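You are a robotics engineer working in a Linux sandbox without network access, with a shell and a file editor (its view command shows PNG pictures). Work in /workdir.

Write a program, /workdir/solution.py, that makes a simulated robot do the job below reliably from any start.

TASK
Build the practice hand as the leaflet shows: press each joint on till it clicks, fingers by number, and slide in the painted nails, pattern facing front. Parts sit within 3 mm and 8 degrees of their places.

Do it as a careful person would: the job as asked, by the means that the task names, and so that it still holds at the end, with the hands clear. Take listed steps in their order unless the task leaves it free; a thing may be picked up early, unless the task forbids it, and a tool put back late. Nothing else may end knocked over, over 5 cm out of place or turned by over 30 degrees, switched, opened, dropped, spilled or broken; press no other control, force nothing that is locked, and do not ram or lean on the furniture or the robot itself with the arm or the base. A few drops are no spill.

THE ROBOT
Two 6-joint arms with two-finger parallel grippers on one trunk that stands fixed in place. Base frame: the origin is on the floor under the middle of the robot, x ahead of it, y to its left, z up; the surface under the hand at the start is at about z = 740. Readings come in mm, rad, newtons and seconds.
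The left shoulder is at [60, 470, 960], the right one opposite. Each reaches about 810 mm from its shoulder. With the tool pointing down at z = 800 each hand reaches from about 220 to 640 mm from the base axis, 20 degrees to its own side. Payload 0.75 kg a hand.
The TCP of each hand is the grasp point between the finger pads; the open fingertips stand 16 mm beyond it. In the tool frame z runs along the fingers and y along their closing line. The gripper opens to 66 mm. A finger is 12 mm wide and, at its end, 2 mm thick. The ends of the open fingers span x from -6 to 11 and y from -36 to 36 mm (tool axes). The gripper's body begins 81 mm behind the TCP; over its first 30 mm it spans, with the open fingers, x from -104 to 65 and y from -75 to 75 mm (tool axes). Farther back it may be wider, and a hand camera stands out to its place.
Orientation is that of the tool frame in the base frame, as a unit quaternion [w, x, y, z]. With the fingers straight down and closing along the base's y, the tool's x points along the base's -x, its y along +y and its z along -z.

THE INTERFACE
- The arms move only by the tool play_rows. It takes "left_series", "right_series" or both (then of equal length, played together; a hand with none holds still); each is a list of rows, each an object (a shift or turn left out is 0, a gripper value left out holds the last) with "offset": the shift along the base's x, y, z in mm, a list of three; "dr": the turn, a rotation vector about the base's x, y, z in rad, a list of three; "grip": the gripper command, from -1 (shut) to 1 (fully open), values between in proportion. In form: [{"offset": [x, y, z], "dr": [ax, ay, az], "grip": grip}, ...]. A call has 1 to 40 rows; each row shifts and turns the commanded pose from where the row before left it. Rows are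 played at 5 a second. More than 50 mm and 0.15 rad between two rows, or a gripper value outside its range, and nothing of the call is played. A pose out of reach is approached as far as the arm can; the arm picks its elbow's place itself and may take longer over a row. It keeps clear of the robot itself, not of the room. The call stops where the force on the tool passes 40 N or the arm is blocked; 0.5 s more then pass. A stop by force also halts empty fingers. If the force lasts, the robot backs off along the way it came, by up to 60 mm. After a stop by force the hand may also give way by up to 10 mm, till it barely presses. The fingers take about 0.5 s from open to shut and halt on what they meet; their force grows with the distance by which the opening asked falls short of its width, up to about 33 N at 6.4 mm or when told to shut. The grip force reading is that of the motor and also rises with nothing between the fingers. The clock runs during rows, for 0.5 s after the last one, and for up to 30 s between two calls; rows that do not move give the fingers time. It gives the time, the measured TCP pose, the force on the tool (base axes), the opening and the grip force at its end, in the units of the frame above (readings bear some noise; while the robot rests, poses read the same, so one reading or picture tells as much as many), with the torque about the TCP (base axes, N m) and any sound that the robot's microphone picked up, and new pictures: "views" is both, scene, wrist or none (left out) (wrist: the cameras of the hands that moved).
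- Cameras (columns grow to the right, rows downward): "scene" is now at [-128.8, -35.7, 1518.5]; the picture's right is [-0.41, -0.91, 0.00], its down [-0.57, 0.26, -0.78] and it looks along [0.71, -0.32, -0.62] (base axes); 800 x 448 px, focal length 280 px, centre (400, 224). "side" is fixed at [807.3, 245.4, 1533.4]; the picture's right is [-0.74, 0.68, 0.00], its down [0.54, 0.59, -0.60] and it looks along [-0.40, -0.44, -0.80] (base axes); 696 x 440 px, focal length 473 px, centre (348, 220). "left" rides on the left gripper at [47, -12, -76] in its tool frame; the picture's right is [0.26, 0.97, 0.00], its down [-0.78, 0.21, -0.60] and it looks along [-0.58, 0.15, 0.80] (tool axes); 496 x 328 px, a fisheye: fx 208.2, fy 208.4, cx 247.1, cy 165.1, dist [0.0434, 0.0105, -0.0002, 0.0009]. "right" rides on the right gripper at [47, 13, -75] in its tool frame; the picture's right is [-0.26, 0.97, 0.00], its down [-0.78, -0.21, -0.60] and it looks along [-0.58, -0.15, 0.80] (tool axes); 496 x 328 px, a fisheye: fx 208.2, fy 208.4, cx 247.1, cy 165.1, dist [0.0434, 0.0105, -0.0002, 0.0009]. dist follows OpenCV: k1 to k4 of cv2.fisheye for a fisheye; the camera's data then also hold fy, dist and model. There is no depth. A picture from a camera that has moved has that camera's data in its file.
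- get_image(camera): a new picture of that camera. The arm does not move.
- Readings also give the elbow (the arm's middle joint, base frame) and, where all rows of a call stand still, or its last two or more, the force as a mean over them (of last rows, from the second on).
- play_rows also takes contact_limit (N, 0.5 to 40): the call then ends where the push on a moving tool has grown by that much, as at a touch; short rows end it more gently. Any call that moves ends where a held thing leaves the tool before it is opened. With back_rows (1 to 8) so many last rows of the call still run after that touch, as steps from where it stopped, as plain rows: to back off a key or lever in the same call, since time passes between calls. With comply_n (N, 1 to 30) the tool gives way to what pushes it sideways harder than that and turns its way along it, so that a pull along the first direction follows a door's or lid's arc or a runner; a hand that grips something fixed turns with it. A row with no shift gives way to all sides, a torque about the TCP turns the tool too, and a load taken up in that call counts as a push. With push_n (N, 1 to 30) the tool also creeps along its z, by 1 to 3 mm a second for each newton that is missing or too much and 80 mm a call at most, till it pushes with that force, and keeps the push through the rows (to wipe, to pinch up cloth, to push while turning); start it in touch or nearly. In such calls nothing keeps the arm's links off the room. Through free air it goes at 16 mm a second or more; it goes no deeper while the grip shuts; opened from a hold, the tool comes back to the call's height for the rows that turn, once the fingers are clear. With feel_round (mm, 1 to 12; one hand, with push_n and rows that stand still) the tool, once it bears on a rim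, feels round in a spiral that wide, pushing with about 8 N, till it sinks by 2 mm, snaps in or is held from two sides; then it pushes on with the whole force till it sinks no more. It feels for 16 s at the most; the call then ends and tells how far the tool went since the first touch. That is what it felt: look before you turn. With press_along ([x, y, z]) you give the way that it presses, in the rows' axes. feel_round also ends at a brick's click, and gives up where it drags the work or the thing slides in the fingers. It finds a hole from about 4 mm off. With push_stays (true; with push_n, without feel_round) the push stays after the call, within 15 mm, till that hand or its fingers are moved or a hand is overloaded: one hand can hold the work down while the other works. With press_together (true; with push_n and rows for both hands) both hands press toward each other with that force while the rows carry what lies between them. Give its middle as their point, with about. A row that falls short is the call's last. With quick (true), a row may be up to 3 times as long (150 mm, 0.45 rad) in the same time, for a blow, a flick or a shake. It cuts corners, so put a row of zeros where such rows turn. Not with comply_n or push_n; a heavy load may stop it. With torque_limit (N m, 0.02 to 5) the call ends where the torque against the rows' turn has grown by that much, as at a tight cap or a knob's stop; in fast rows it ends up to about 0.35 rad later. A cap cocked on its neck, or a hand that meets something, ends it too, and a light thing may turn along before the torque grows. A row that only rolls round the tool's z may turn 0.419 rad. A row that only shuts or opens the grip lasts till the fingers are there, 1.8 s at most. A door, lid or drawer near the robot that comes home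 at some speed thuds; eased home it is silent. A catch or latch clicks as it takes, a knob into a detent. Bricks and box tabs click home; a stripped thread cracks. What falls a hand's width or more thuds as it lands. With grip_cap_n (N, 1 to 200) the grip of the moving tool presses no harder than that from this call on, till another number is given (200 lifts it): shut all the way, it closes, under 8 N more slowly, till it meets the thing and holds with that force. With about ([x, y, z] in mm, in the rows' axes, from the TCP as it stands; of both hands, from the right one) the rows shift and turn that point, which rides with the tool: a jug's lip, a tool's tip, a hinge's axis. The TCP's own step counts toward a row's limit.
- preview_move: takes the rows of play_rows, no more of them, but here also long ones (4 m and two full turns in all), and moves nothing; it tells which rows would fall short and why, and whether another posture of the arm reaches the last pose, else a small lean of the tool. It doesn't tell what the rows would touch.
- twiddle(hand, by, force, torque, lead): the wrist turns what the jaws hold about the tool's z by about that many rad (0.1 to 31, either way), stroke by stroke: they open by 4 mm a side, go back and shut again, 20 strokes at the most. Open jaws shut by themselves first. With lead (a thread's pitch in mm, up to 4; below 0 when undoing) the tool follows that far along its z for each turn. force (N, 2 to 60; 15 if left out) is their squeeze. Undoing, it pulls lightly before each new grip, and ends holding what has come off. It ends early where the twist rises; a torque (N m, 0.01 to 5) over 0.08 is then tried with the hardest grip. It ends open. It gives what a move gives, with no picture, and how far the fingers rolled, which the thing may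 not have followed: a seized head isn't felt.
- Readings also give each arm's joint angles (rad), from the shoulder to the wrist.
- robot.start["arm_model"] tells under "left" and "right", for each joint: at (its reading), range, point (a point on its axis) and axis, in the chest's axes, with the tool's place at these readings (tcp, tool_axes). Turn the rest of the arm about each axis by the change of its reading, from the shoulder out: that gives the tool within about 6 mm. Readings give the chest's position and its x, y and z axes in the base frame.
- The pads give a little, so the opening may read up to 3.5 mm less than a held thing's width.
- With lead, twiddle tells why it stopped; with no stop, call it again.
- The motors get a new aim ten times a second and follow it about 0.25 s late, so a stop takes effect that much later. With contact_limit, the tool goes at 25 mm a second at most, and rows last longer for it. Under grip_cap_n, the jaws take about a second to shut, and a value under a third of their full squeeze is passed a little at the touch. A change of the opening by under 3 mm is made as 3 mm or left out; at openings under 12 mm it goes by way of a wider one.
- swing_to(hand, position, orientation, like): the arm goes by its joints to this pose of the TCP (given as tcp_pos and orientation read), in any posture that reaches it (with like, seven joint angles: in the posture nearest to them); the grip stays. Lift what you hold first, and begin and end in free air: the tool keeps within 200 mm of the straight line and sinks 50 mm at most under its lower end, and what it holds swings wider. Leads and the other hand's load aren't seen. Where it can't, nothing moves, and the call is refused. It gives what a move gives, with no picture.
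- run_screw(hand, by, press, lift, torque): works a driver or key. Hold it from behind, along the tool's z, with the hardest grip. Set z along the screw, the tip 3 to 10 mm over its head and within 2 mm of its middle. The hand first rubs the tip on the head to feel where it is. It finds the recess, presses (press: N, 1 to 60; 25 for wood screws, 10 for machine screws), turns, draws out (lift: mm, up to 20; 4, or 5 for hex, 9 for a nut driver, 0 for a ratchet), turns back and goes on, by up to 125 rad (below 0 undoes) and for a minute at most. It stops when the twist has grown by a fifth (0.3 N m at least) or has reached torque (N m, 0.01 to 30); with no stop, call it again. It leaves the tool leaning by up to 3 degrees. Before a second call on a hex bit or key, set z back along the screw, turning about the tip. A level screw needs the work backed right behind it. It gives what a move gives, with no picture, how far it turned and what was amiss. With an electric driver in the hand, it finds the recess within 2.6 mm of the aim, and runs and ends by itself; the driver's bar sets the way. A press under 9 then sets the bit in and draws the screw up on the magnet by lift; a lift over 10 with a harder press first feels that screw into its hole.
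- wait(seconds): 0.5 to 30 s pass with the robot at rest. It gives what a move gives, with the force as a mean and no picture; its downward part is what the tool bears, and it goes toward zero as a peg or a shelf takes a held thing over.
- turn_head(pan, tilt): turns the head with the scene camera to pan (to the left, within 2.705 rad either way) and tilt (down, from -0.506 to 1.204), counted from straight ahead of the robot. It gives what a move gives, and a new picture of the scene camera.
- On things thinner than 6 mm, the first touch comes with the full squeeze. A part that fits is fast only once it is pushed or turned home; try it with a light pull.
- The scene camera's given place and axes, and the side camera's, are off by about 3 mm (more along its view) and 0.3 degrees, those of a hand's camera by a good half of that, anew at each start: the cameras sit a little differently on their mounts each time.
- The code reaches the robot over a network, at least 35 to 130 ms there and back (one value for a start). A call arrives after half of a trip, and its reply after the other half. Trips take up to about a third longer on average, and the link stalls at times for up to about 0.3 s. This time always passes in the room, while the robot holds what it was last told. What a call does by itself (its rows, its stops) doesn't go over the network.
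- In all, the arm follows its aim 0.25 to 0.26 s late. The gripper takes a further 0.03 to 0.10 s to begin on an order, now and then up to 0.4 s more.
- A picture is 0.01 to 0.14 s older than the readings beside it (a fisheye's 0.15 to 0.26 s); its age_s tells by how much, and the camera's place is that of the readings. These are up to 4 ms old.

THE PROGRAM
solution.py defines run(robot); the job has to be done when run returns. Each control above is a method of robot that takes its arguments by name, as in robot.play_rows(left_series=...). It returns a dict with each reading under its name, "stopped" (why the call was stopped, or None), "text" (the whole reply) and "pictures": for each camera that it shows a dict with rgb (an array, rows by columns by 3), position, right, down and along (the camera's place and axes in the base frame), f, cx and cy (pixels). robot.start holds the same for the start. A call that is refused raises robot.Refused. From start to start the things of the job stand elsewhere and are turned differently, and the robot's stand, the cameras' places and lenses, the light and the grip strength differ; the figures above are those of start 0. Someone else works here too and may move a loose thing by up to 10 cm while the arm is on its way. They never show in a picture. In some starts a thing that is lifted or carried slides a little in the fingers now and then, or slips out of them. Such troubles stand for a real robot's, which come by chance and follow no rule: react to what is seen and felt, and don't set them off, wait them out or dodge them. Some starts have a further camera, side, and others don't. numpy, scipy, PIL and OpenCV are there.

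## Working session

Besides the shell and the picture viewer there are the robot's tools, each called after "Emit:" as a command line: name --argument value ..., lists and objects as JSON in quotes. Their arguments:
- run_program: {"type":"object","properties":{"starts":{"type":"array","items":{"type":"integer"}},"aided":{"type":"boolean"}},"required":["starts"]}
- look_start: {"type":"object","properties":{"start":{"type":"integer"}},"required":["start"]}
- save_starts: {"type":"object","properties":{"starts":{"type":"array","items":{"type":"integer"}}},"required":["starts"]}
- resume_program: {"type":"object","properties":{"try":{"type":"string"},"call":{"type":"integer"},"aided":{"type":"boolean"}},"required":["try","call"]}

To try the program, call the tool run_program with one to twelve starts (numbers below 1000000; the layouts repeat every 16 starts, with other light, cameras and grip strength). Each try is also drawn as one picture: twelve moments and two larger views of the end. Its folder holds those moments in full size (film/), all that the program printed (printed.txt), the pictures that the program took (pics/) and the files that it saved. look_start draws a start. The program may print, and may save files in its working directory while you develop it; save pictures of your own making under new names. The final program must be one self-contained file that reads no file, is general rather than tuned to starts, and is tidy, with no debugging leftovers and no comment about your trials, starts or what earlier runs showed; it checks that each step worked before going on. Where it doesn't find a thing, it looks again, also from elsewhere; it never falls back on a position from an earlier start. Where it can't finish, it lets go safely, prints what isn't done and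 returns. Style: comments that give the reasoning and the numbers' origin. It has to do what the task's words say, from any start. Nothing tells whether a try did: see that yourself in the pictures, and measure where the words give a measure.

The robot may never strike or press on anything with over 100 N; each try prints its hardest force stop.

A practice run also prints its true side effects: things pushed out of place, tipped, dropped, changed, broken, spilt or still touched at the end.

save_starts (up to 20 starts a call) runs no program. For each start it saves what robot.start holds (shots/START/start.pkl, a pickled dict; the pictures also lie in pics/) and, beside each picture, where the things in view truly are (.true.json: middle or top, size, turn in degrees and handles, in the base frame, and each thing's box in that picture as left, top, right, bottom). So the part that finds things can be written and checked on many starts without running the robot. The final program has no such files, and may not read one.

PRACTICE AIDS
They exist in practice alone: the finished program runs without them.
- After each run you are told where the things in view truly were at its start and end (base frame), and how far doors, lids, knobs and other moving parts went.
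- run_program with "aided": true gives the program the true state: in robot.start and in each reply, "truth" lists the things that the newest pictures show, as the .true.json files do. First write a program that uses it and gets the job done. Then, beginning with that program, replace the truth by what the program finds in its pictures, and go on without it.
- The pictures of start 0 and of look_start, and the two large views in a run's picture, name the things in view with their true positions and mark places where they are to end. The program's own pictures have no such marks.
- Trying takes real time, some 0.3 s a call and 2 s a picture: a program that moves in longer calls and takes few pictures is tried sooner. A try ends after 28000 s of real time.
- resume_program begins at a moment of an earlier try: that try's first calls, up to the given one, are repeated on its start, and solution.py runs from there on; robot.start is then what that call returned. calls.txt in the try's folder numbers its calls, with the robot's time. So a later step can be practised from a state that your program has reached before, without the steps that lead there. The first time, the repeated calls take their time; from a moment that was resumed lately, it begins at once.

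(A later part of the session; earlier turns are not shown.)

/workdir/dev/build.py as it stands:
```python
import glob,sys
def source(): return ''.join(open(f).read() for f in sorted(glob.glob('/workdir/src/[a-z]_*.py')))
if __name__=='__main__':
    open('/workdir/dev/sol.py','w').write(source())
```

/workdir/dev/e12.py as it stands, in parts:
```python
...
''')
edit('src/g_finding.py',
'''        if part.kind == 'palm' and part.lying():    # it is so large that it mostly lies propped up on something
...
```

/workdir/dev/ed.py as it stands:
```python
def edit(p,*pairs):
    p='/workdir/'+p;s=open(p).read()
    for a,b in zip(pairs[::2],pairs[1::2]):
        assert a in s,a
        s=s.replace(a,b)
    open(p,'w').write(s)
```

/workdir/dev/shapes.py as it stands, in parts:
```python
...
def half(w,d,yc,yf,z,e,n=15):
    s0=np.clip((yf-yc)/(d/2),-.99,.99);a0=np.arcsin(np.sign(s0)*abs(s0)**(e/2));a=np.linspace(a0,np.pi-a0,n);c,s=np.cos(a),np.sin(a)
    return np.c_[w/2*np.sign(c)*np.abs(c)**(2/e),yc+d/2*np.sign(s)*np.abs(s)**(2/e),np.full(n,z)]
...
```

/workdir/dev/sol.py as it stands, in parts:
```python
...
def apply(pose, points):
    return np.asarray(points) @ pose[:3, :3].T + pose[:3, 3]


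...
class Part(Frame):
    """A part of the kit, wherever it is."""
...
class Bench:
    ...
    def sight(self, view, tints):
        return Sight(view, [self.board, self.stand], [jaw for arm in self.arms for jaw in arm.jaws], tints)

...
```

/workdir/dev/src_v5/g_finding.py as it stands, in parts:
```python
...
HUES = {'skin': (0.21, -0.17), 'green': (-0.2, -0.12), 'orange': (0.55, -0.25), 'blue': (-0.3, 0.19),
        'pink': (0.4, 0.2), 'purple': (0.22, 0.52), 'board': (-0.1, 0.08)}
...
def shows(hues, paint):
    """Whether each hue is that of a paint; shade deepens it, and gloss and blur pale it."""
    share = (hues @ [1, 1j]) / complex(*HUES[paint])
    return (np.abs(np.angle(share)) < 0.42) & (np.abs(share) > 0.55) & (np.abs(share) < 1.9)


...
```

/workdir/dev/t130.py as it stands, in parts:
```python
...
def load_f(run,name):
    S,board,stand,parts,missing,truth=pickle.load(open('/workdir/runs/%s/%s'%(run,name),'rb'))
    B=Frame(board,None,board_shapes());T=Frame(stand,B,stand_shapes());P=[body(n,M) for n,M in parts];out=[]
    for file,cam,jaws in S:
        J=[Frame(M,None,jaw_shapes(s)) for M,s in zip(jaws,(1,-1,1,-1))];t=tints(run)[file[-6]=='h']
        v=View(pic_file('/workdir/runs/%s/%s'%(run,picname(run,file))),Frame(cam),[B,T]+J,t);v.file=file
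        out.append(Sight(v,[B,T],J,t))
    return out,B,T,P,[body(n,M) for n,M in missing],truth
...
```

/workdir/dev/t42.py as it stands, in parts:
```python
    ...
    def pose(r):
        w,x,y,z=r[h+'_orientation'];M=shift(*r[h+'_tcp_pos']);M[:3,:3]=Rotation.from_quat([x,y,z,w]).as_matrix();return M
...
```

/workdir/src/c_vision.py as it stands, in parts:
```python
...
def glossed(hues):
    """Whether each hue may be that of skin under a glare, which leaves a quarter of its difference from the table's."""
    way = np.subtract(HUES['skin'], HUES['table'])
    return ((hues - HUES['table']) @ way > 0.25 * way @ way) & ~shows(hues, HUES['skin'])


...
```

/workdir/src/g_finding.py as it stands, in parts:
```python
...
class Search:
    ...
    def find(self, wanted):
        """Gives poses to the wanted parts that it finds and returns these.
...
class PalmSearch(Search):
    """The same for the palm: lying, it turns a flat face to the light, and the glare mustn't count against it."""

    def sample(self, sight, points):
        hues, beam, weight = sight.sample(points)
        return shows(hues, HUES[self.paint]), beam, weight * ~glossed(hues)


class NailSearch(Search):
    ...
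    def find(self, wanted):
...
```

```bash
cd /workdir; cat src/k_job.py src/c_vision.py
```

```text
# ---------------------------------------------------------------- the job

class Job(Hands):
    """The order of the work, and what is done when a step fails."""

    def __init__(self, robot):
        super().__init__(robot)
        # The leaflet's steps in their order. Seats and entries are measured on the parts.
        cuff = Joint('cuff', 0, self.stand, shift(z=18), 42)
        palm = Joint('palm', 0, self.stand, shift(z=40), 20)
        fingers = {n: Joint('finger', n, palm, shift(*PALM_SEAT[n]), PEG_HEIGHT) for n in COLOUR}
        # The tips go on from the lowest to the highest, so that none is in the jaws' way.
        rising = sorted(COLOUR, key=lambda n: PALM_SEAT[n][Z] + FINGER_LENGTH[n])
        tips = {n: Joint('tip', n, fingers[n], shift(z=FINGER_LENGTH[n]), PEG_HEIGHT) for n in rising}
        # Only the right hand reaches the rack, and the farther pockets are at the end of its reach.
        # So a nail may change hands in a nearer one, and the nearest is filled last.
        nails = [Joint('nail', n, tips[n], POCKET, 10) for n in (1, 2, 4, 3, 5)]
        self.joints = [cuff, palm, *fingers.values(), *tips.values(), *nails]
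        self.doubtful = []
        # Where a nail can stand meanwhile, and at what cost. A pocket's 4 degrees of play gain a hand 14 mm of reach.
        self.stations = {Joint('nail', n, tips[n], POCKET @ turn(Z, rad(askew)), 10, False): abs(askew) / 3
                         for n in COLOUR for askew in (0, -4, 4)}
        self.stations.update({Joint('nail', 0, self.board, shift(*slot) @ turn(Z, half), 10, False): 0
                              for slot in RACK_SLOTS for half in (0, np.pi)})

    def plan(self, part, joint, due=True):
        """A plan with all the free places where the part could be regrasped."""
        relief = self.relief([part])
        spots = shift(*np.transpose(SPOTS), TABLE)
        spots = spots[relief.gaps(spots, UP[None], [40])[0] > 0]
        within = [np.nonzero(norm(spots[:, :3, 3] - shoulder(arm.hand), axis=1) < 690)[0] for arm in self.arms]
        spots = spots[np.union1d(within[0][:4], within[1][:6])]    # a few in reach of each hand are enough
        # A nail can't stand on the table; cuff and palm are only laid down if they may have fallen over.
        ways = part.rests()[1:] if part.kind == 'nail' else part.rests()[:None if part.round or part.losses else 1]
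        rests = [spot @ turn(Z, yaw) @ way for spot in spots for yaw in rad(AROUND) for way in ways]
        rests = np.reshape(rests, (-1, 4, 4))
        rests = rests[relief.gaps(rests, part.cloud(8), [15])[0] > -2]
        choices = [(rest, 0) for rest in rests]
        if part.kind == 'nail':    # it is only laid down if it has been lying
            fallen = part.grasp['pinch'][0] if self.holder(part) else part.lying()
            others = [other.world() for other in self.parts if other.kind == 'nail' and other is not part]
            taken = [joint.world()] + others
            choices = choices * int(fallen) + [(station.world(), toll) for station, toll in self.stations.items() if (
                station.base() and all(norm((station.world() - pose)[:3, 3]) > 12 for pose in taken))]
        return Plan(self.arms, part, joint.world(), choices, relief, due)

    def joint_for(self, part):
        """Where a part belongs; for a tip that hasn't been felt yet, the last finger."""
        joints = [joint for joint in self.joints if joint.takes(part) and not joint.part]
        return next((joint for joint in joints if joint.number == part.made_for), joints[-1])

    def likeliest(self, joint):
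        """The loose part for a joint; the tips' holders are in the order of the fingers."""
        def doubts(part):
            off = norm((apply(self.board.pose, HOLDERS[5:]) - part.middle())[:, :2], axis=1)
            number = part.made_for or (off.argmin() + 1) * (off.min() < 4)
            return (part.refused.count(joint.number), number not in (0, joint.number), number != joint.number,
                    off[joint.number - 1])

        return min(filter(joint.takes, self.loose()), key=doubts, default=None)

    def carry(self, part, joint, due=True):
        """Takes a part to its joint, by way of the table if it needs another grasp; unless it is due, only so far."""
        for _ in range(5):
            plan = self.plan(part, joint, due)
            if not self.holder(part):
                self.pick(part, plan)
            arm = self.holder(part)
            place = plan.destination(arm, part.grasp)
            if place is None:
                self.let_go(part, arm)
                raise Trouble('the %s was in the jaws the wrong way' % part.name)
            if place is plan.seat:
                if Fitting(self, part, arm, joint).carry_out():
                    return
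                return self.carry(part, self.joint_for(part), False)
            if part.kind == 'nail' and place[Z, Z] > 0.7:
                station = min(self.stations, key=lambda station: norm(station.world() - place))
                Fitting(self, part, arm, station).carry_out()
            else:
                self.put_down(part, arm, place)
            if not due:
                return

    def free(self, part):
        """Moves aside the neighbour that keeps the jaws from a part, if there is one."""
        cost = tightness(self.arms, part, self.relief([part]))
        for other in sorted(self.loose(), key=lambda other: norm(other.middle() - part.middle())):
            if cost > 4 and other is not part and other.kind != 'nail' and norm(other.middle() - part.middle()) < 130:
                eased = tightness(self.arms, part, self.relief([part, other]))
                if eased + tightness(self.arms, other, self.relief([other])) < cost - 2:
                    note('blocker', other.name, cost, eased)    # DEV
                    return self.carry(other, self.joint_for(other), False)

    def fetch_early(self):
        """Puts in front the parts that the hand would have grown over by the time they are due."""
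        for part in self.loose():
            if part.round and norm((part.middle() - self.stand.world()[:3, 3])[:2]) < 170 and not part.fetched:
                earlier = self.joints[:self.joints.index(self.joint_for(part))]
                built = [apply(joint.world(), Part(joint.kind, joint.number).cloud(1.2)) for joint in earlier]
                gone = [other for other in self.loose() if any(joint.takes(other) for joint in earlier)]
                later = tightness(self.arms, part, self.relief([part] + gone, built))
                if later > 2.5 and tightness(self.arms, part, self.relief([part] + gone)) < later - 1:
                    note('early', part.name, later)    # DEV
                    self.free(part)
                    self.carry(part, self.joint_for(part), False)
                    part.fetched = True

    def advance(self, joint):
        """One try at putting on the next part."""
        held = [part for part in self.parts if self.holder(part)]
        for part in held:
            due = joint.takes(part) and part.made_for in (0, joint.number)
            self.carry(part, joint if due else self.joint_for(part), due)
        if held:
            return
        if any(part.last_seen is not None for part in self.missing) or not any(map(joint.takes, self.loose())):
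            self.search()
        if joint.kind in ('cuff', 'finger'):
            self.fetch_early()
        part = self.likeliest(joint)
        if not part:
            raise Trouble('the %s was not found' % joint.name)
        self.free(part)
        self.carry(part, joint)

    def recover(self):
        """After trouble, whatever has left the jaws is missing; a grasp that keeps giving trouble is given up."""
        for arm in self.arms:
            part = self.held(arm)
            arm.grip(0) if part else arm.play(STILL)
            if part:
                part.troubles += 1
                if not grips(arm, part.grasp):
                    self.lose(part)
                elif part.troubles > 4:
                    self.let_go(part, arm)

    def attempt(self, step, *arguments, tries=1):
        """Tries a step up to so many times; tells if it went through. A ValueError is a fit without a solution."""
        for _ in range(tries):
            try:
                step(*arguments)
                return True
            except (Trouble, self.robot.Refused, ValueError) as trouble:
                print('Trouble:', trouble)
                note('TROUBLE', str(trouble))    # DEV
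        return False

    def build(self):
        """Puts on what isn't on yet. A nail that can't be put in doesn't hold up the others."""
        for joint in self.joints:
            for _ in range(12):
                if joint.part:
                    break
                self.checkpoint(joint)    # DEV
                if not self.attempt(self.advance, joint):
                    self.attempt(self.recover)
            if not joint.part and joint.kind != 'nail':
                raise Trouble('the %s could not be put on' % joint.name)

    def inspect(self):
        """Looks the hand over from the front with both cameras, for joints that aren't as they should be."""
        sights = self.face()
        for sight in sights:
            sight.bodies = sight.fixtures + self.parts
        self.doubtful = [joint for joint in self.joints if joint.part and not self.confirm(joint, sights)]

    def work(self):
        """Builds the hand, and puts in anew any nail that the last look finds wanting."""
        if not self.attempt(self.survey, tries=3):
            return
        for _ in range(3):
            self.build()
            self.attempt(self.inspect, tries=3)
            if all(joint.part for joint in self.joints):
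                break

    def finish(self):
        """Lets go of whatever is still held, and takes the hands out of the way."""
        for arm in self.arms:
            if self.held(arm):
                self.attempt(self.let_go, self.held(arm), arm)
        for arm in self.arms:
            self.attempt(self.park, arm, tries=3)
        undone = [joint.name for joint in self.joints if not joint.part or joint in self.doubtful]
        print('Not done: ' + ', '.join(undone) if undone else 'The hand is built.')


def run(robot):
    job = Job(robot)
    job.attempt(job.work)
    job.finish()


# ---------------------------------------------------------------- fitting shapes to pictures

# log(R / G) and log(B / G) of the coloured things, against white; measured in the hands' pictures.
HUES = {'skin': (0.21, -0.17), 'green': (-0.2, -0.12), 'orange': (0.55, -0.25), 'blue': (-0.3, 0.19),
        'pink': (0.4, 0.2), 'purple': (0.22, 0.52), 'board': (-0.1, 0.08), 'table': (-0.035, 0.055)}


def hue_of(colours):
    logs = np.log(colours + 2)
    return logs[..., [0, 2]] - logs[..., [1]]


def shows(hues, paint):
    """Whether each hue is that of a paint.

    Its direction tells the paint; its depth may be half or twice as much, as shade deepens it and gloss pales it.
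    """
    share = (hues @ [1, 1j]) / (np.asarray(paint) @ [1, 1j])
    return (np.abs(np.angle(share)) < 0.42) & (np.abs(share) > 0.55) & (np.abs(share) < 1.9)


def glossed(hues):
    """Whether each hue may be that of skin under a glare, which leaves a quarter of its difference from the table's."""
    way = np.subtract(HUES['skin'], HUES['table'])
    return ((hues - HUES['table']) @ way > 0.25 * way @ way) & ~shows(hues, HUES['skin'])


def edge_probes():
    """For each pair of paints, the mix of R, G and B that rises from the second to the first.

    Hue is used where it differs, as shadows leave it alone. Where neither hue nor
    brightness differs much, the edge's sign is open and it counts for little.
    """
    colours = np.array(list(PAINT.values()), float)
    bright = colours.mean(1)
    hue = colours / bright[:, None]
    by_hue = hue[:, None] - hue[None]
    by_light = np.log(bright[:, None] / bright[None])
    coloured = norm(by_hue, axis=2) > 0.25
    vague = ~coloured & (np.abs(by_light) <= 0.3)
    return np.where(coloured[..., None], unit(by_hue), np.where(vague, 1, np.sign(by_light))[..., None] / 3), vague


PROBE, VAGUE = edge_probes()
TELLING_HUE = np.array([HUES[name] if name in HUES and norm(HUES[name]) > 0.2 else (9, 9) for name in PAINT])
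GAMMA = 1.4    # undoes enough of the tone curve that bright things measure no wider than they are


def camera_pose(picture):
    """The camera's axes are given rounded, so they are set square first."""
    u, _, v = np.linalg.svd(np.c_[picture['right'], picture['down'], picture['along']])
    pose = shift(*picture['position'])
    pose[:3, :3] = u @ v
    return pose


class View:
    """A picture, the frame of its camera and the bodies that are expected in it."""

    def __init__(self, picture, frame, bodies, tints=()):
        self.image = picture['rgb'].astype(np.float32)
        self.tint = np.median(tints, axis=0) if len(tints) else np.zeros(2)
        self.frame, self.bodies = frame, list(bodies)
        self.focal = np.array([picture['f'], picture.get('fy', picture['f'])])
        self.centre = np.array([picture['cx'], picture['cy']])
        self.fisheye = picture.get('dist')

    def bend(self, angle):
        """The factor of OpenCV's fisheye model."""
        return np.polyval(np.r_[self.fisheye[::-1], 1], angle ** 2)

    def project(self, points):
        """Pixels of points that are given in the camera's axes."""
        if self.fisheye is None:
            return self.centre + self.focal * points[:, :2] / np.maximum(points[:, 2:], 1)
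        aside = np.hypot(points[:, X], points[:, Y]) + 1e-9
        angle = np.arctan2(aside, points[:, Z])
        return self.centre + self.focal * points[:, :2] * (angle * self.bend(angle) / aside)[:, None]

    def pixels(self, points):
        """The same for points in the base's axes."""
        return self.project(apply(inv(self.frame.world()), points))

    def rays(self, pixels):
        flat = (pixels - self.centre) / self.focal
        if self.fisheye is None:
            return unit(np.c_[flat, np.ones(len(flat))])
        angle = radius = norm(flat, axis=1) + 1e-9
        for _ in range(6):
            angle = radius / self.bend(angle)
        return np.c_[flat * (np.sin(angle) / radius)[:, None], np.cos(angle)]

    def inside(self, pixels, margin=4):
        within = ((pixels > margin) & (pixels < np.array(self.image.shape[1::-1]) - 1 - margin)).all(1)
        # The fisheye's picture is black outside a circle of 235 px.
        return within if self.fisheye is None else within & (norm(pixels - self.centre, axis=1) < 235 - margin)

    def cast(self, rays, bodies=None):
        """Depth, paint and body number of what each ray meets first."""
        camera = self.frame.world()
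        depth, paint, owner = np.full(len(rays), 1e4), np.full(len(rays), INK['room']), np.full(len(rays), -1)
        for number, body in enumerate(self.bodies if bodies is None else bodies):
            local = inv(body.world()) @ camera
            turned = rays @ local[:3, :3].T
            for solid in body.solids:
                reach = solid.hit(local[:3, 3], turned)
                nearer = reach < depth
                depth[nearer], paint[nearer], owner[nearer] = reach[nearer], solid.paint, number
        return depth, paint, owner

    def outline(self, bodies, gap=3.):
        """Points some px apart on the visible edges of bodies, with normals and the paints on both sides."""
        found = []
        for number, body in enumerate(bodies):
            seen = inv(self.frame.world()) @ body.world()
            eye = inv(seen)[:3, 3]
            for shape in body.shapes:
                edges = shape.outline(eye)
                if not len(edges):
                    continue
                start, end = shape.points[edges[:, 0]], shape.points[edges[:, 1]]
                length = self.focal[0] * np.arccos(np.clip((unit(start - eye) * unit(end - eye)).sum(1), -1, 1))
                length = np.minimum(length, np.sqrt(60 * length))    # long straight edges need few points
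                run = np.r_[0, np.cumsum(length)]
                pitch = np.clip(run[-1] / 16, 1, gap)
                at = np.arange(pitch / 2, run[-1], pitch)
                edge = np.searchsorted(run, at) - 1
                local = start[edge] + (end - start)[edge] * ((at - run[edge]) / length[edge])[:, None]
                paints = (shape.inner, shape.outer) if isinstance(shape, Mark) else (-1, -1)
                found.append((local, apply(seen, local), unit((end - start)[edge]) @ seen[:3, :3].T,
                              np.tile([number, self.bodies.index(body), *paints], (len(at), 1))))
        if not found:
            return None
        local, point, tangent, tag = map(np.concatenate, zip(*found))
        keep = self.inside(self.project(point)) & (point[:, Z] > 10) & (norm(point, axis=1) > 30)
        local, point, tangent, tag = local[keep], point[keep], tangent[keep], tag[keep]
        pixel, distance = self.project(point), norm(point, axis=1)
        normal = unit(self.project(point + 0.01 * tangent) - pixel)[:, ::-1] * [1, -1]
        rays = np.vstack([unit(point), self.rays(pixel + 1.2 * normal), self.rays(pixel - 1.2 * normal)])
        depth, paint, owner = (a.reshape(3, -1) for a in self.cast(rays))
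        mark = tag[:, 2] >= 0
        inner, outer = np.where(mark, tag[:, 2], paint[1]), np.where(mark, tag[:, 3], paint[2])
        keep = depth[0] > distance - np.where(mark, 1.5, 0.3)
        # Leave out what grazes something in front, and edges between equal paints.
        in_front = (owner[1:] != tag[:, 1]) & (depth[1:] < distance - 6)
        keep &= ~(in_front & (paint[1:] != INK['table']) & (paint[1:] != INK['board'])).any(0)
        keep &= (inner != outer) | (np.abs(depth[1] - depth[2]) > 12) & (inner == INK['skin'])
        if not keep.any():
            return None
        own = owner[1:] == tag[:, 1]
        outward = np.where(own[0] == own[1], np.sign(depth[1] - depth[2]), own[1] * 2 - 1) * ~mark
        found = {'local': local, 'pixel': pixel, 'normal': normal, 'body': tag[:, 0], 'outward': outward,
                 'doubt': np.hypot(1, 0.4 * self.focal[0] / distance),    # the shapes are true to about 0.2 mm
                 'probe': PROBE[inner, outer], 'vague': VAGUE[inner, outer],
                 'hue': TELLING_HUE[np.where(outward > 0, outer, inner)]}
        return {name: values[keep] for name, values in found.items()}

    def find_edges(self, outline, reach):
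        """Offset along each normal (px) of the best edge within reach, and how much it counts."""
        offsets = np.arange(-reach - 1.5, reach + 1.6, 0.5)
        normal = outline['normal'][:, None]
        across = outline['pixel'][:, None] + normal * offsets[:, None]
        colour = sum(cv2.remap(self.image, (across + k * normal[..., ::-1] * [1, -1]).astype(np.float32), None,
                               cv2.INTER_CUBIC, borderMode=cv2.BORDER_REPLICATE) for k in (-1, 0, 1)) / 3
        colour = np.maximum(colour, 1) / np.exp(np.insert(self.tint, 1, 0))
        level = colour.mean((1, 2), keepdims=True)
        # Steps count against the light round them, but less in the dark (under 25 of 255), where grain makes them.
        light = colour ** GAMMA / (colour ** GAMMA).mean((1, 2), keepdims=True) * level / (level + 25)
        rise = (light[:, 4:] + light[:, 3:-1] - light[:, 1:-3] - light[:, :-4]) / (2 * GAMMA)
        slope = (rise * outline['probe'][:, None]).sum(2)
        slope = np.where(outline['vague'][:, None], np.abs(slope), slope)
        # What lies behind a part may have any colour; failing a clear edge, any step counts where its paint ends.
        painted = np.pad(shows(hue_of(colour), outline['hue'][:, None]) * 1, ((0, 0), (2, 2)), 'edge')
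        ends = (painted[:, :-8] - painted[:, 8:]) * outline['outward'][:, None] > 0
        failing = ends.any(1) & (slope.max(1) < 0.06)
        slope[failing] = (0.4 * norm(rise, axis=2) * cv2.dilate(np.uint8(ends), np.ones((1, 5))))[failing]
        middle, offsets = slope[:, 1:-1], offsets[3:-3]
        peak = (middle >= slope[:, :-2]) & (middle > slope[:, 2:])
        score = peak * np.minimum(middle, 0.15 + 0.2 * middle) * np.exp(-0.5 * (offsets / reach) ** 2)
        best = score.argmax(1)
        before, top, after = (slope[np.arange(len(best)), best + k] for k in range(3))
        # A step of 2.5 % may be grain; from 8.5 % on it counts in full. A parabola gives the fraction of a pixel.
        weight = np.clip((top - 0.025) / 0.06, 0, 1) * (score.max(1) > 0) * np.where(outline['vague'], 0.3, 1)
        offset = offsets[best] + 0.25 * (before - after) / np.minimum(before - 2 * top + after, -1e-9)
        return np.where(weight > 0, offset, 0), weight

    def best_shift(self, outline, reach):
        """The shift of the whole outline (px) that lays it on the most edges."""
        stride = 2 if reach > 12 else 1
        image = cv2.GaussianBlur(self.image, (0, 0), 0.6 + 0.6 * stride)
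        level = cv2.blur(image.mean(2), (7, 7))[..., None] + 25
        slopes = np.dstack([cv2.Sobel(image, cv2.CV_32F, *d) / level for d in ((1, 0), (0, 1))]) * (1 + stride) / 6
        slopes = np.pad(slopes, ((reach, reach), (reach, reach), (0, 0)))
        steps = np.arange(-reach, reach + 1, stride)
        votes = np.zeros((len(steps), len(steps)))
        sure = ~outline['vague']
        for (u, v), normal, probe in zip(np.round(outline['pixel'][sure]).astype(int), outline['normal'][sure],
                                         outline['probe'][sure]):
            window = slopes[v:v + 2 * reach + 1:stride, u:u + 2 * reach + 1:stride]
            votes += np.clip(window @ np.outer(normal, probe).ravel(), -0.05, 0.12)
        votes -= 0.1 * max(votes.max(), 1e-6) * (steps ** 2 + steps[:, None] ** 2) / reach ** 2
        row, column = np.unravel_index(votes.argmax(), votes.shape)
        return steps[[column, row]]

    def equations(self, outline, bodies, goal, frames):
        """How each outline point moves with each frame's pose and each body's swelling; how far its goal is (px)."""
        camera = self.frame.world()
        placed = np.array([body.world() for body in bodies])[outline['body']]
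        world = np.einsum('nij,nj->ni', placed[:, :3, :3], outline['local']) + placed[:, :3, 3]
        point = apply(inv(camera), world)
        pixel, normal = self.project(point), outline['normal']
        slope = np.stack([((self.project(point + 0.01 * e) - pixel) * normal).sum(1) / 0.01 for e in np.eye(3)], 1)
        slope = slope @ camera[:3, :3].T
        columns = []
        for frame in frames:
            sign = np.array([(frame in body.chain()) - (frame in self.frame.chain()) for body in bodies])
            pose = frame.world()
            columns.append(np.c_[slope @ pose[:3, :3], np.cross(world - pose[:3, 3], slope) @ pose[:3, :3]]
                           * sign[outline['body'], None])
        columns.append(np.eye(len(bodies))[outline['body']] * outline['outward'][:, None])
        return np.hstack(columns), ((goal - pixel) * normal).sum(1)


def spread(mm, degrees, axes=np.eye(4)):
    """Inverse covariance of a pose that is known to so many mm and degrees (one number or one for each axis).

    With axes, the pose itself, the numbers count in its parent's axes instead of its own.
    """
    turned = np.kron(np.eye(2), axes[:3, :3])
    return turned.T @ np.diag(1 / np.r_[np.broadcast_to(mm, 3), rad(np.broadcast_to(degrees, 3))] ** 2) @ turned


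def sliding(mm, degrees):
    """What is known of a thing that may have slid and turned so far on a level top."""
    return spread((mm, mm, 0.02), (0.02, 0.02, degrees))


class Fit:
    """Moves frames till the outlines of bodies lie on the edges in the views.

    free gives each frame that may move the inverse covariance of its present pose, or of its home. Edges are
    sought within each of reaches (px) in turn, after a shift of the whole outline by up to search (px). Blur
    makes a body look some 0.3 px wider or narrower; that is fitted too, or it would pass for distance.
    """

    def __init__(self, views, bodies, free, reaches=(5, 3, 2), search=0):
        self.frames, self.bodies = list(free), list(bodies)
        before = [frame.pose if frame.home is None else frame.home for frame in self.frames]
        prior = block_diag(*free.values(), np.eye(len(bodies)) / 0.3 ** 2)
        self.swelling = np.zeros(len(bodies))
        for stage, reach in enumerate(reaches):
            matches = []
            for view in views:
                outline = view.outline(self.bodies)
                if outline:
                    if search and not stage:
                        outline['pixel'] += view.best_shift(outline, search)
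                    offset, weight = view.find_edges(outline, reach)
                    matches.append((view, outline, outline['pixel'] + outline['normal'] * offset[:, None], weight))
            for k in range(5):
                self.normal = prior.copy()
                pull = -prior @ np.concatenate([untwist(inv(b) @ f.pose) for b, f in zip(before, self.frames)]
                                               + [self.swelling])
                scale = max(0.45, 0.3 * reach * 0.7 ** k)    # px; wider misses count less and less
                self.hits, self.tried = np.zeros((2, len(self.bodies)))
                self.marks = 0      # points of marks that were found, less those that weren't
                self.misses = []    # px, of the edges that were found
                self.matched = []   # for each point, faint edges included, whether it lies on its edge
                for view, outline, goal, weight in matches:
                    slopes, miss = view.equations(outline, self.bodies, goal, self.frames)
                    miss -= self.swelling[outline['body']] * outline['outward']
                    doubt = scale * outline['doubt']
                    trust = weight / (2 * doubt) ** 2 / (1 + (miss / doubt) ** 2 * bool(k or stage))
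                    self.normal += (slopes.T * trust) @ slopes
                    pull += slopes.T @ (trust * miss)
                    sure = ~outline['vague']
                    self.misses += list(miss[sure & (weight > 0)])
                    hit = (weight > 0) & (np.abs(miss) < 0.8 * outline['doubt'])
                    self.matched += list(hit)
                    np.add.at(self.tried, outline['body'], sure)
                    np.add.at(self.hits, outline['body'], sure & hit)
                    self.marks += (2 * hit - 1)[sure & (outline['outward'] == 0)].sum()
                change = np.linalg.solve(self.normal, pull)
                self.swelling += change[6 * len(free):]
                for frame, six in zip(self.frames, change[:6 * len(free)].reshape(-1, 6)):
                    frame.pose = frame.pose @ twist(six)

    def share(self, body=None):
        """The part of a body's outline (or of all) that lies on edges."""
        pick = slice(None) if body is None else self.bodies.index(body)
        return np.sum(self.hits[pick]) / max(np.sum(self.tried[pick]), 1)

    def merit(self):
        """For comparing guesses: the outline that is found less that which isn't; marks tell the most."""
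        return 2 * self.hits.sum() - self.tried.sum() + 2 * self.marks

    def information(self, frame):
        """The inverse covariance of a frame's fitted pose, whatever the others' are."""
        i = 6 * self.frames.index(frame)
        return np.linalg.inv(np.linalg.inv(self.normal)[i:i + 6, i:i + 6])
```

```bash
cd /workdir; cat dev/rig.py; cat dev/off.py | head -80; ls runs | tail -20; ls runs/063_start204 | head -80
```

```text
from dbg import *
import sol,traceback
KIND={'cuff':'cuff','palm':'palm','fingertip':'tip','finger':'finger','thumb':'finger','nail':'nail'}
def fmt(t):
    if isinstance(t,str): return t
    return str(np.round(np.array(t,float)*([1,1,1,57.3,57.3,57.3] if np.size(t)==6 else 1),1))
def log(*things):
    with open('notes.txt','a') as f: f.write('[%d] '%R[0].n+' '.join(fmt(t) for t in things if not (isinstance(t,str) and not t))+'\n')
R=[None];sol.note=log
class Quiet(Spy):
    def __getattr__(s,k):
        if k.startswith('__'): raise AttributeError(k)
        def f(**kw):
            r=getattr(s._r,k)(**kw);s.n+=1
            ex=[l[:170] for l in r['text'].split('\n') if l and not l.startswith(('left_','right_','time_s','chest','head','left joints','right joints','truth','stops so far','pictures','taken'))]
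            if ex or r.get('stopped'): log('TEXT',str(ex),str(r.get('stopped'))[:40])
            if r.get('truth'): s.truth=r['truth']
            with open('calls.pkl','ab') as g: pickle.dump((s.n,k,kw,{a:b for a,b in r.items() if a not in('pictures','text')}),g)
            return r
        return f
def bname(s,b): return getattr(b,'name','board' if b is s.board else 'stand' if b is s.stand else 'jaw%d'%(1 if b.solids[0].middle[1]>0 else -1))
class Rig(Job):
    def view(s,arm):
        v=super().view(arm);v.file='pics/%03d_%s.png'%(s.robot.n,arm.hand);return v
    def trace(s,tag,V,fitted):
        with open('trace.pkl','ab') as f:
            pickle.dump((s.robot.n,tag,[(getattr(v,'file',None),v.frame.world(),[(bname(s,b),b.world(),b in fitted) for b in v.bodies]) for v in V]),f)
    def seen(s,arm,view,fit,before):
        V=view if isinstance(view,list) else [view];s.trace('look',V,fit.bodies)
        log('   look',arm.hand[0],' '.join('%s %d/%d'%(bname(s,b).replace(' ','')[:7],h,t) for b,h,t in zip(fit.bodies,fit.hits,fit.tried) if t>5),step_between(before,arm.tool.pose),'stand',untwist(s.stand.pose)[[0,1,5]]*[1,1,57.3])
    def located(s,views,part,fits,fit,before):
        s.trace('locate',views,[part])
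        log('   locate',part.name,'%d/%d'%(fit.hits.sum(),fit.tried.sum()),'' if fit.share()>=FOUND else 'FAILED',untwist(inv(before)@part.pose),str([int(f[0]) for f in fits]) if fits[1:] else '')
    def checkpoint(s,joint):
        r=s.robot;s.call=r.n;log('=====',joint.name,'t=%d'%s.arms[0].reply['time_s'])
        bodies=s.parts+s.missing;G=[p.grasps for p in bodies];f=s.floor
        for a in s.arms+[s]: a.robot=None
        for p in bodies: p.grasps=None;p.clouds={}
        s.floor=None;s.overview=True;s.board.clouds={};s.stand.clouds={}
        pickle.dump(s,open('s%04d.pkl'%r.n,'wb'));s.floor=f
        for a in s.arms+[s]: a.robot=r
        for p,g in zip(bodies,G): p.grasps=g
def spotline(J): return ', '.join('%s %d %.2f'%(n,m,sh) for n,(m,sh,M) in sorted(J.items(),key=lambda x:-x[1][0])[:4])
def told(s,spot,J): log('   spot',spot,spotline(J))
Search.told=told
def load_state(path):
    s=pickle.load(open('/workdir/runs/'+path,'rb'))
    for p in s.parts+s.missing:
        q=Part(p.kind,p.number);p.grasps,p.shapes,p.solids,p.length=q.grasps,q.shapes,q.solids,q.length
        for k,v in vars(q).items(): vars(p).setdefault(k,v)
        if vars(p).pop('fixed',False): p.home=p.pose
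    if isinstance(s.stations,list):
        s.stations={Joint('nail',j.number,j.onto,j.seat@turn(Z,rad(a)),10,False):abs(a)/3 for j in s.stations for a in ((0,-4,4) if j.number else (0,))}
    for f in [j for a in s.arms for j in zip(a.jaws,(1,-1))]: f[0].shapes=f[0].solids=jaw_shapes(f[1]);f[0].clouds={}
    vars(s).setdefault('doubtful',[]);vars(s).setdefault('overview',True);vars(s).setdefault('cut',0)
    for p in s.parts+s.missing:
        if p.grasp is not None and 'pinch' not in p.grasp.dtype.names:
            g=np.zeros(1,GRASP)
            for k in p.grasp.dtype.names: g[k]=p.grasp[k]
            p.grasp=g
    for a in s.arms:
        vars(a).setdefault('squeeze',200)
        if 'casts' in vars(a): a.tints=a.casts
    for a in s.arms:
        for f in [a.tool,a.camera]+a.jaws+[s.board,s.stand]: vars(f).setdefault('home',None)
    s.lay_floor();return s
def resume(robot,path):
    robot=R[0]=Quiet(robot);s=load_state(path);robot.n=s.call
    for a in s.arms+[s]: a.robot=robot
    for a in s.arms: a.take(robot.start)
    return s
def go(robot,path=None,until=None,most=4):
    t=time.time()
    if path: job=resume(robot,path)
    else: R[0]=Quiet(robot);job=Rig(R[0])
    class Done(Exception): pass
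    cp=Rig.checkpoint;count={}
    def checkpoint(s,j):
        cp(s,j);count[j.name]=count.get(j.name,0)+1
        if j.name==until or count[j.name]>(most.get(j.name,10) if isinstance(most,dict) else most): raise Done
    Rig.checkpoint=checkpoint
    try:
        if path: job.survey=lambda:None;Rig.survey=lambda s:None;del job.survey
        job.attempt(job.work);job.finish()
    except Done: print('stopped early')
    except Exception: print(traceback.format_exc()[-900:])
    print('calls',R[0].n,'real %d s'%(time.time()-t),'cpu %d'%time.process_time())
def dropping(numbers):
    "opens the jaws part way along the first carry of these nails"
    todo=dict(numbers)
    def go_(s,arm,pose,at_least=0.):
        p=s.held(arm)
        if p and p.kind=='nail' and p.number in todo:
            u=todo.pop(p.number);up,across=way_to(arm,pose,s.relief([p],[arm_cloud(s.other(arm))]),apply(p.pose,p.cloud(4)),at_least)
            Q=np.array([arm.q]+up+across);run=np.r_[0,np.cumsum(norm(np.diff(Q,axis=0),axis=1))];k=np.searchsorted(run,u*run[-1])
            arm.follow(list(Q[1:k])+[np.array([np.interp(u*run[-1],run,c) for c in Q.T])]);arm.grip(30);log('DROPPED',p.name,p.middle());raise Stopped('dropped on purpose')
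        return Job.go(s,arm,pose,at_least)
    Rig.go=go_
def dropping_any(counts,seed,lift=0):
    "opens the jaws part way along the carries of these parts to their seats"
    todo=dict(counts);rng=np.random.default_rng(seed)
    def go_(s,arm,pose,at_least=0.):
        p=s.held(arm)
        if p and todo.get(p.name,0)>0 and (pose@p.pose)[2,3]>790 and at_least==0:
            todo[p.name]-=1
            u=rng.uniform(.15,1);up,across=way_to(arm,pose,s.relief([p],[arm_cloud(s.other(arm))]),apply(p.pose,p.cloud(4)),at_least)
            Q=np.array([arm.q]+up+across);run=np.r_[0,np.cumsum(norm(np.diff(Q,axis=0),axis=1))];k=np.searchsorted(run,u*run[-1])
            path=list(Q[1:k])+[np.array([np.interp(u*run[-1],run,c) for c in Q.T])]
            # the jaws open while the arm still moves
            play=arm.play
            def play2(steps,opening=None,**o):
                rows=[{'offset':np.round(t[:3],3).tolist(),'dr':np.round(t[3:],5).tolist()} for t in steps][-40:]
                rows[max(0,len(rows)-7)]['grip']=1.
                arm.take(s.robot.play_rows(**{arm.hand+'_series':rows}))
            arm.play=play2
            try: arm.follow(path)
            finally: del arm.play
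            arm.slack=np.zeros(6);log('DROPPED',p.name,'u=%.2f'%u,p.middle());raise Stopped('dropped on purpose')
        return Job.go(s,arm,pose,at_least)
    Rig.go=go_
def keep_sights():
    def fm(s,sights):
        if any(p.losses for p in s.missing):
            S=[(v.file,v.frame.pose,[b.pose for b in v.fixtures[2:]]) for v in sights]
            pickle.dump((S,s.board.pose,s.stand.pose,[(p.name,p.world()) for p in s.parts],[(p.name,p.pose) for p in s.missing],s.robot.truth),open('f%04d.pk'%s.robot.n,'wb'))
        Job.find_missing(s,sights)
    Rig.find_missing=fm
"""offline access to a run's traces"""
from rig import *
class N: n=0
import collections;CASTS=collections.defaultdict(list)
R[0]=N;sol.note=lambda *a:print(*[fmt(t) for t in a]);Search.told=lambda s,spot,J:print('   spot',spot,spotline(J))
def stream(path):
    out=[]
    with open('/workdir/runs/'+path,'rb') as f:
        while True:
            try: out.append(pickle.load(f))
            except EOFError: return out
def body(name,M):
    if name[:3]=='jaw': b=Frame(M,None,jaw_shapes(int(name[3:])))
    elif name in('board','stand'): b=Frame(M,None,{'board':board_shapes,'stand':stand_shapes}[name]())
    else:
        k=name.split();b=Part(k[0],int(k[1]) if k[1:] else 0);b.pose=M
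    b.name=name;return b
def views(run,entry):
    B=[body(n,M) for n,M,f in entry[2][0][2]];fitted=[b for b,(n,M,f) in zip(B,entry[2][0][2]) if f]
    V=[]
    for file,cam,_ in entry[2]:
        v=View(pic_file('/workdir/runs/%s/%s'%(run,picname(run,file))),Frame(cam),B,tints(run)[file[-6]=='h']);v.file=file;V.append(v)
    return V,fitted
@functools.lru_cache(None)
def tints(run):
    s=load_state(run+'/'+sorted(x for x in os.listdir('/workdir/runs/'+run) if x[0]=='s' and x.endswith('pkl'))[0]);return s.arms[1].tints,s.arms[0].tints
@functools.lru_cache(None)
def picmap(run):
    C=[n for n,k,kw,r in stream(run+'/calls.pkl') if kw.get('views') or k in('turn_head','get_image')]
    F=sorted((f for f in os.listdir('/workdir/runs/%s/pics'%run) if f.endswith('.png') and f[:4]!='000_'),key=lambda f:int(f.split('_')[0]))
    return dict(zip(C[::-1],F[::-1])) if len(C)<=len(F) else dict(zip(C,F))
def picname(run,file): return 'pics/'+picmap(run)[int(file.split('/')[1].split('_')[0])]
def sights(run,a,b):
    S=[]
    for e in stream(run+'/trace.pkl'):
        if a<=e[0]<=b and e[1]=='look' and len(e[2])==1:
            (v,),_=views(run,e);S.append(Sight(v,v.bodies[:2],v.bodies[-4:],CASTS[v.file[-6:]]));S[-1].file=v.file
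    return S
def show(run,calls,out='/workdir/v/a.png',tag=None,scale=2,cols=2,zoom=None,name=None):
    I=[]
    for e in stream(run+'/trace.pkl'):
        if e[0] in calls and tag in(None,e[1]):
            V,F=views(run,e)
            for v in V:
                if zoom:
                    near=lambda b:norm(b.pose[:3,3]-v.bodies[-4+2*('left' in V[-1].file)*0].pose[:3,3]);C=[b for b in v.bodies if b.name==name] or F[-1:];b=max(C,key=lambda b:b.pose[2,3]);u=v.pixels(apply(b.pose,[(0,0,8)]))[0];im=draw(v,F,scale,(u[0]-zoom,u[1]-zoom,u[0]+zoom,u[1]+zoom),2.)
                else: im=draw(v,F,scale)
                cv2.putText(im,'%d %s'%(e[0],e[1]),(2,12),0,.45,(0,255,255),1);I.append(im)
    mont(I,out,cols)
if __name__=='__main__':
    import argparse
    p=argparse.ArgumentParser();p.add_argument('run');p.add_argument('calls',type=int,nargs='+');p.add_argument('-t');p.add_argument('-n');p.add_argument('-s',type=float,default=1.5);p.add_argument('-c',type=int,default=2);p.add_argument('-z',type=int)
    a=p.parse_args();show(a.run,a.calls,tag=a.t,scale=a.s,cols=a.c,zoom=a.z,name=a.n)
060_start31
060_start36
061_start46
061_start47
061_start48
061_start55
061_start61
061_start74
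062_start100
062_start101
062_start102
062_start103
062_start104
062_start105
063_start200
063_start201
063_start202
063_start203
063_start204
063_start205
calls.pkl
calls.txt
f0067.pk
f0099.pk
f0121.pk
f0198.pk
f0231.pk
f0259.pk
film
film.png
notes.txt
pics
printed.txt
s0044.pkl
s0059.pkl
s0089.pkl
s0111.pkl
s0159.pkl
s0190.pkl
s0261.pkl
solution.py
trace.pkl
```

```bash
cd /workdir/dev; python build.py 2>&1 | tail -3; cd /workdir; python dev/build.py; cd dev; python t130.py; cat t132.py
```

```text
[{'name': 'wrist cuff', 'centre': [543.0, -48.0, 777.0], 'size': [57.0, 42.0, 22.0], 'yaw': -93.0, 'tilt': 0, 'foot_top_z': [766.0, 788.0]}, {'name': 'practice palm', 'centre': [446.0, 38.0, 763.0], 'size': [135.0, 37.0, 94.0], 'yaw': -56.0, 'tilt': 95, 'foot_top_z': [741.0, 786.0]}]
[{'name': 'wrist cuff', 'centre': [543.0, -48.0, 777.0], 'size': [57.0, 42.0, 22.0], 'yaw': 89.0, 'tilt': 180, 'foot_top_z': [766.0, 788.0]}, {'name': 'practice palm', 'centre': [430.0, 13.0, 762.0], 'size': [135.0, 37.0, 94.0], 'yaw': -50.0, 'tilt': 83, 'foot_top_z': [726.0, 797.0]}]
from t130 import *
I=[]
for run,f,at in (('063_start201','f0187.pk',(446,38,775)),('063_start204','f0198.pk',(430,13,775))):
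    S,B,T,P,M,truth=load_f(run,f)
    for v in S:
        im=v.image[:,:,::-1].astype(np.uint8).copy();m=shows(v.hue,HUES['skin']);im[m]=im[m]*[.3,1,.3]
        u=v.pixels(np.array([at],float))[0].astype(int)
        if v.inside(u[None],5)[0]: h=v.hue[u[1],u[0]];print(v.file,v.image[u[1],u[0]],h,(h@[1,1j])/(np.array(HUES['skin'])@[1,1j]),v.tint)
        I.append(im[::-1,::-1])
mont(I,'/workdir/v/a.png',4)
```

View /workdir/v/a.png

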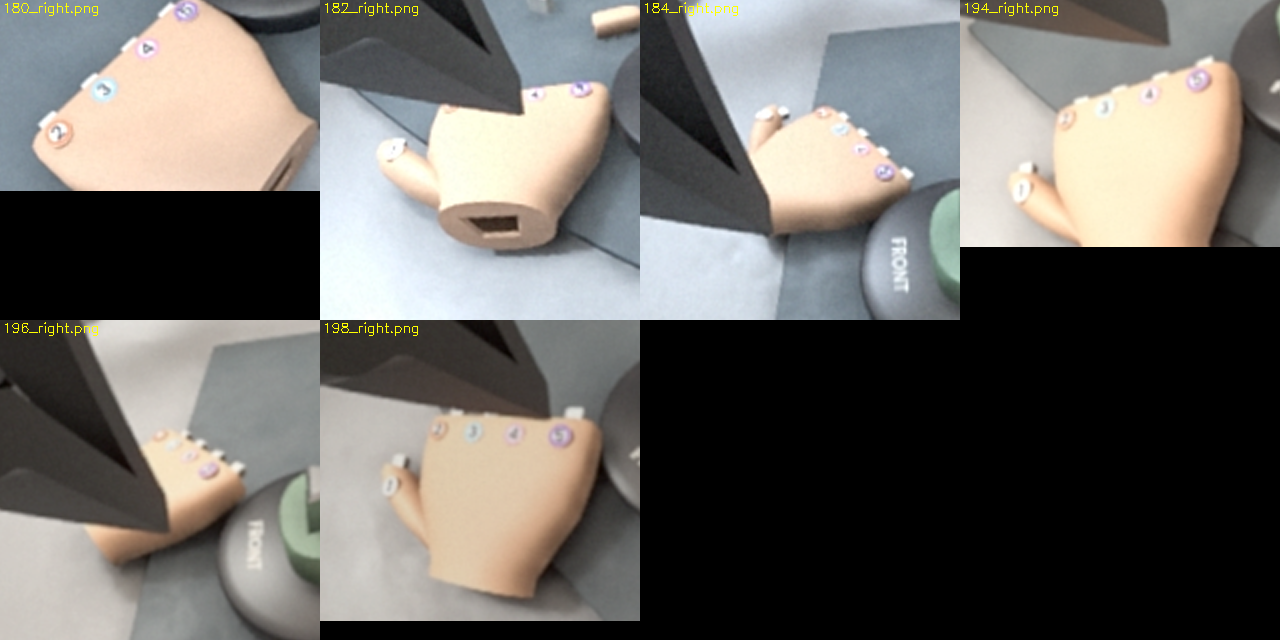

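View /workdir/v/b.png

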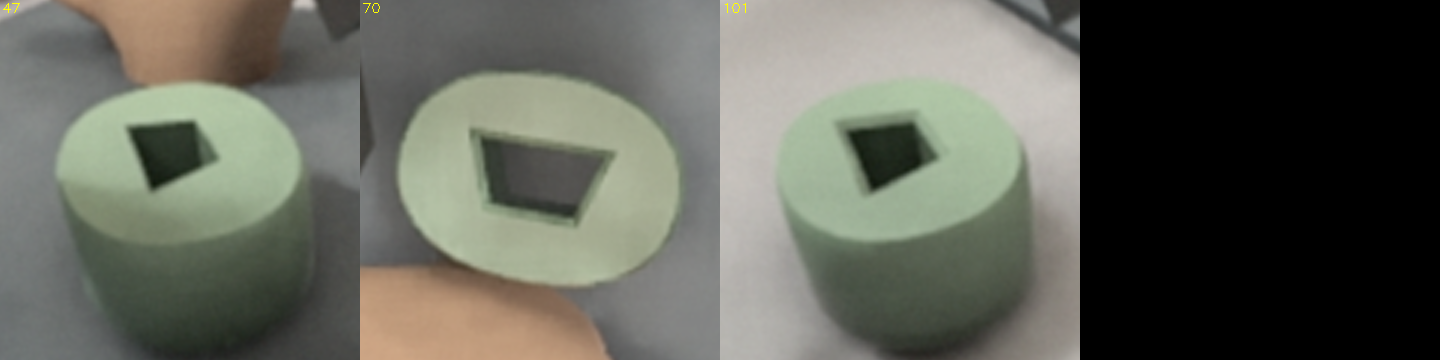

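```bash
cd /workdir; python - <<'E'
import sys;sys.path.insert(0,'dev')
from ed import edit
edit('src/g_finding.py','''    """The same for the palm: lying, it turns a flat face to the light, and the glare mustn't count against it."""

    def sample(self, sight, points):
        hues, beam, weight = sight.sample(points)
        return shows(hues, HUES[self.paint]), beam, weight * ~glossed(hues)
''','''    """The same for a palm that may have fallen: lying, it turns a flat face to the light, so glare counts half."""

    def sample(self, sight, points):
        hues, beam, weight = sight.sample(points)
        glare = glossed(hues)
        return shows(hues, HUES[self.paint]) | glare, beam, weight * (1 - 0.5 * glare)
''')
E
python dev/build.py; cd dev; cat > t133.py <<'E'
from t130 import *
import glob
I=[]
for run in ('063_start201','063_start204','063_start200','063_start202','063_start203','063_start205'):
  for f in sorted(glob.glob('/workdir/runs/%s/f*.pk'%run)):
    f=f.split('/')[-1]
    S,B,T,P,M,truth=load_f(run,f);t=time.time()
    if not any(m.name=='palm' for m in M): continue
    s=PalmSearch(S,B,T,P,'skin');F=s.find([Part('palm')]);print(run,f,len(S),'%.1fs'%(time.time()-t),[(apply(p.pose,(-16,0,47)),p.pose[2,:3]) for p in F],[(t['centre'],t['yaw'],t['tilt']) for t in truth if 'palm' in t['name']])
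E
python t133.py
```

```text
   spot [454.  22.] palm 807 0.90
063_start201 f0187.pk 4 4.9s [(array([450.37,  38.11, 762.76]), array([-0.01, -1.  , -0.08]))] [([446.0, 38.0, 763.0], -56.0, 95)]
   spot [452.  22.] palm 1907 0.93
063_start201 f0221.pk 20 7.7s [(array([450.76,  38.31, 762.36]), array([ 0.  , -1.  , -0.09]))] [([446.0, 38.0, 763.0], -56.0, 95)]
   spot [454.  22.] palm 1907 0.93
063_start201 f0249.pk 33 9.2s [(array([450.76,  38.31, 762.36]), array([ 0.  , -1.  , -0.09]))] [([446.0, 38.0, 763.0], -56.0, 95)]
   spot [430.  -8.] palm 719 0.83
063_start204 f0198.pk 4 5.3s [(array([423.15,  10.51, 761.31]), array([ 0.17, -0.98,  0.11]))] [([430.0, 13.0, 762.0], -50.0, 83)]
   spot [430.  -6.] palm 1607 0.86
063_start204 f0231.pk 20 8.3s [(array([423.53,  10.86, 760.7 ]), array([ 0.18, -0.98,  0.11]))] [([430.0, 13.0, 762.0], -50.0, 83)]
   spot [430.  -6.] palm 1613 0.87
063_start204 f0259.pk 33 9.2s [(array([423.53,  10.87, 760.7 ]), array([ 0.18, -0.98,  0.11]))] [([430.0, 13.0, 762.0], -50.0, 83)]
   spot [ 344. -154.] palm 254 0.93
063_start200 f0195.pk 4 3.4s [(array([ 342.59, -138.61,  786.34]), array([-0.  ,  0.01,  1.  ]))] [([350.0, -134.0, 787.0], -88.0, 0)]
   spot [396. -60.] palm 697 0.92
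063_start202 f0192.pk 4 3.5s [(array([396.76, -46.56, 786.34]), array([-0., -0.,  1.]))] [([397.0, -51.0, 787.0], -103.0, 0)]
   spot [394. -52.] palm 307 0.91
063_start203 f0214.pk 4 3.4s [(array([392.33, -40.73, 786.38]), array([ 0.  , -0.01,  1.  ]))] [([387.0, -38.0, 787.0], -89.0, 0)]
   spot [390. -60.] palm 546 0.93
063_start205 f0218.pk 4 3.3s [(array([389.93, -46.25, 786.26]), array([0., 0., 1.]))] [([395.0, -45.0, 787.0], -89.0, 0)]
```

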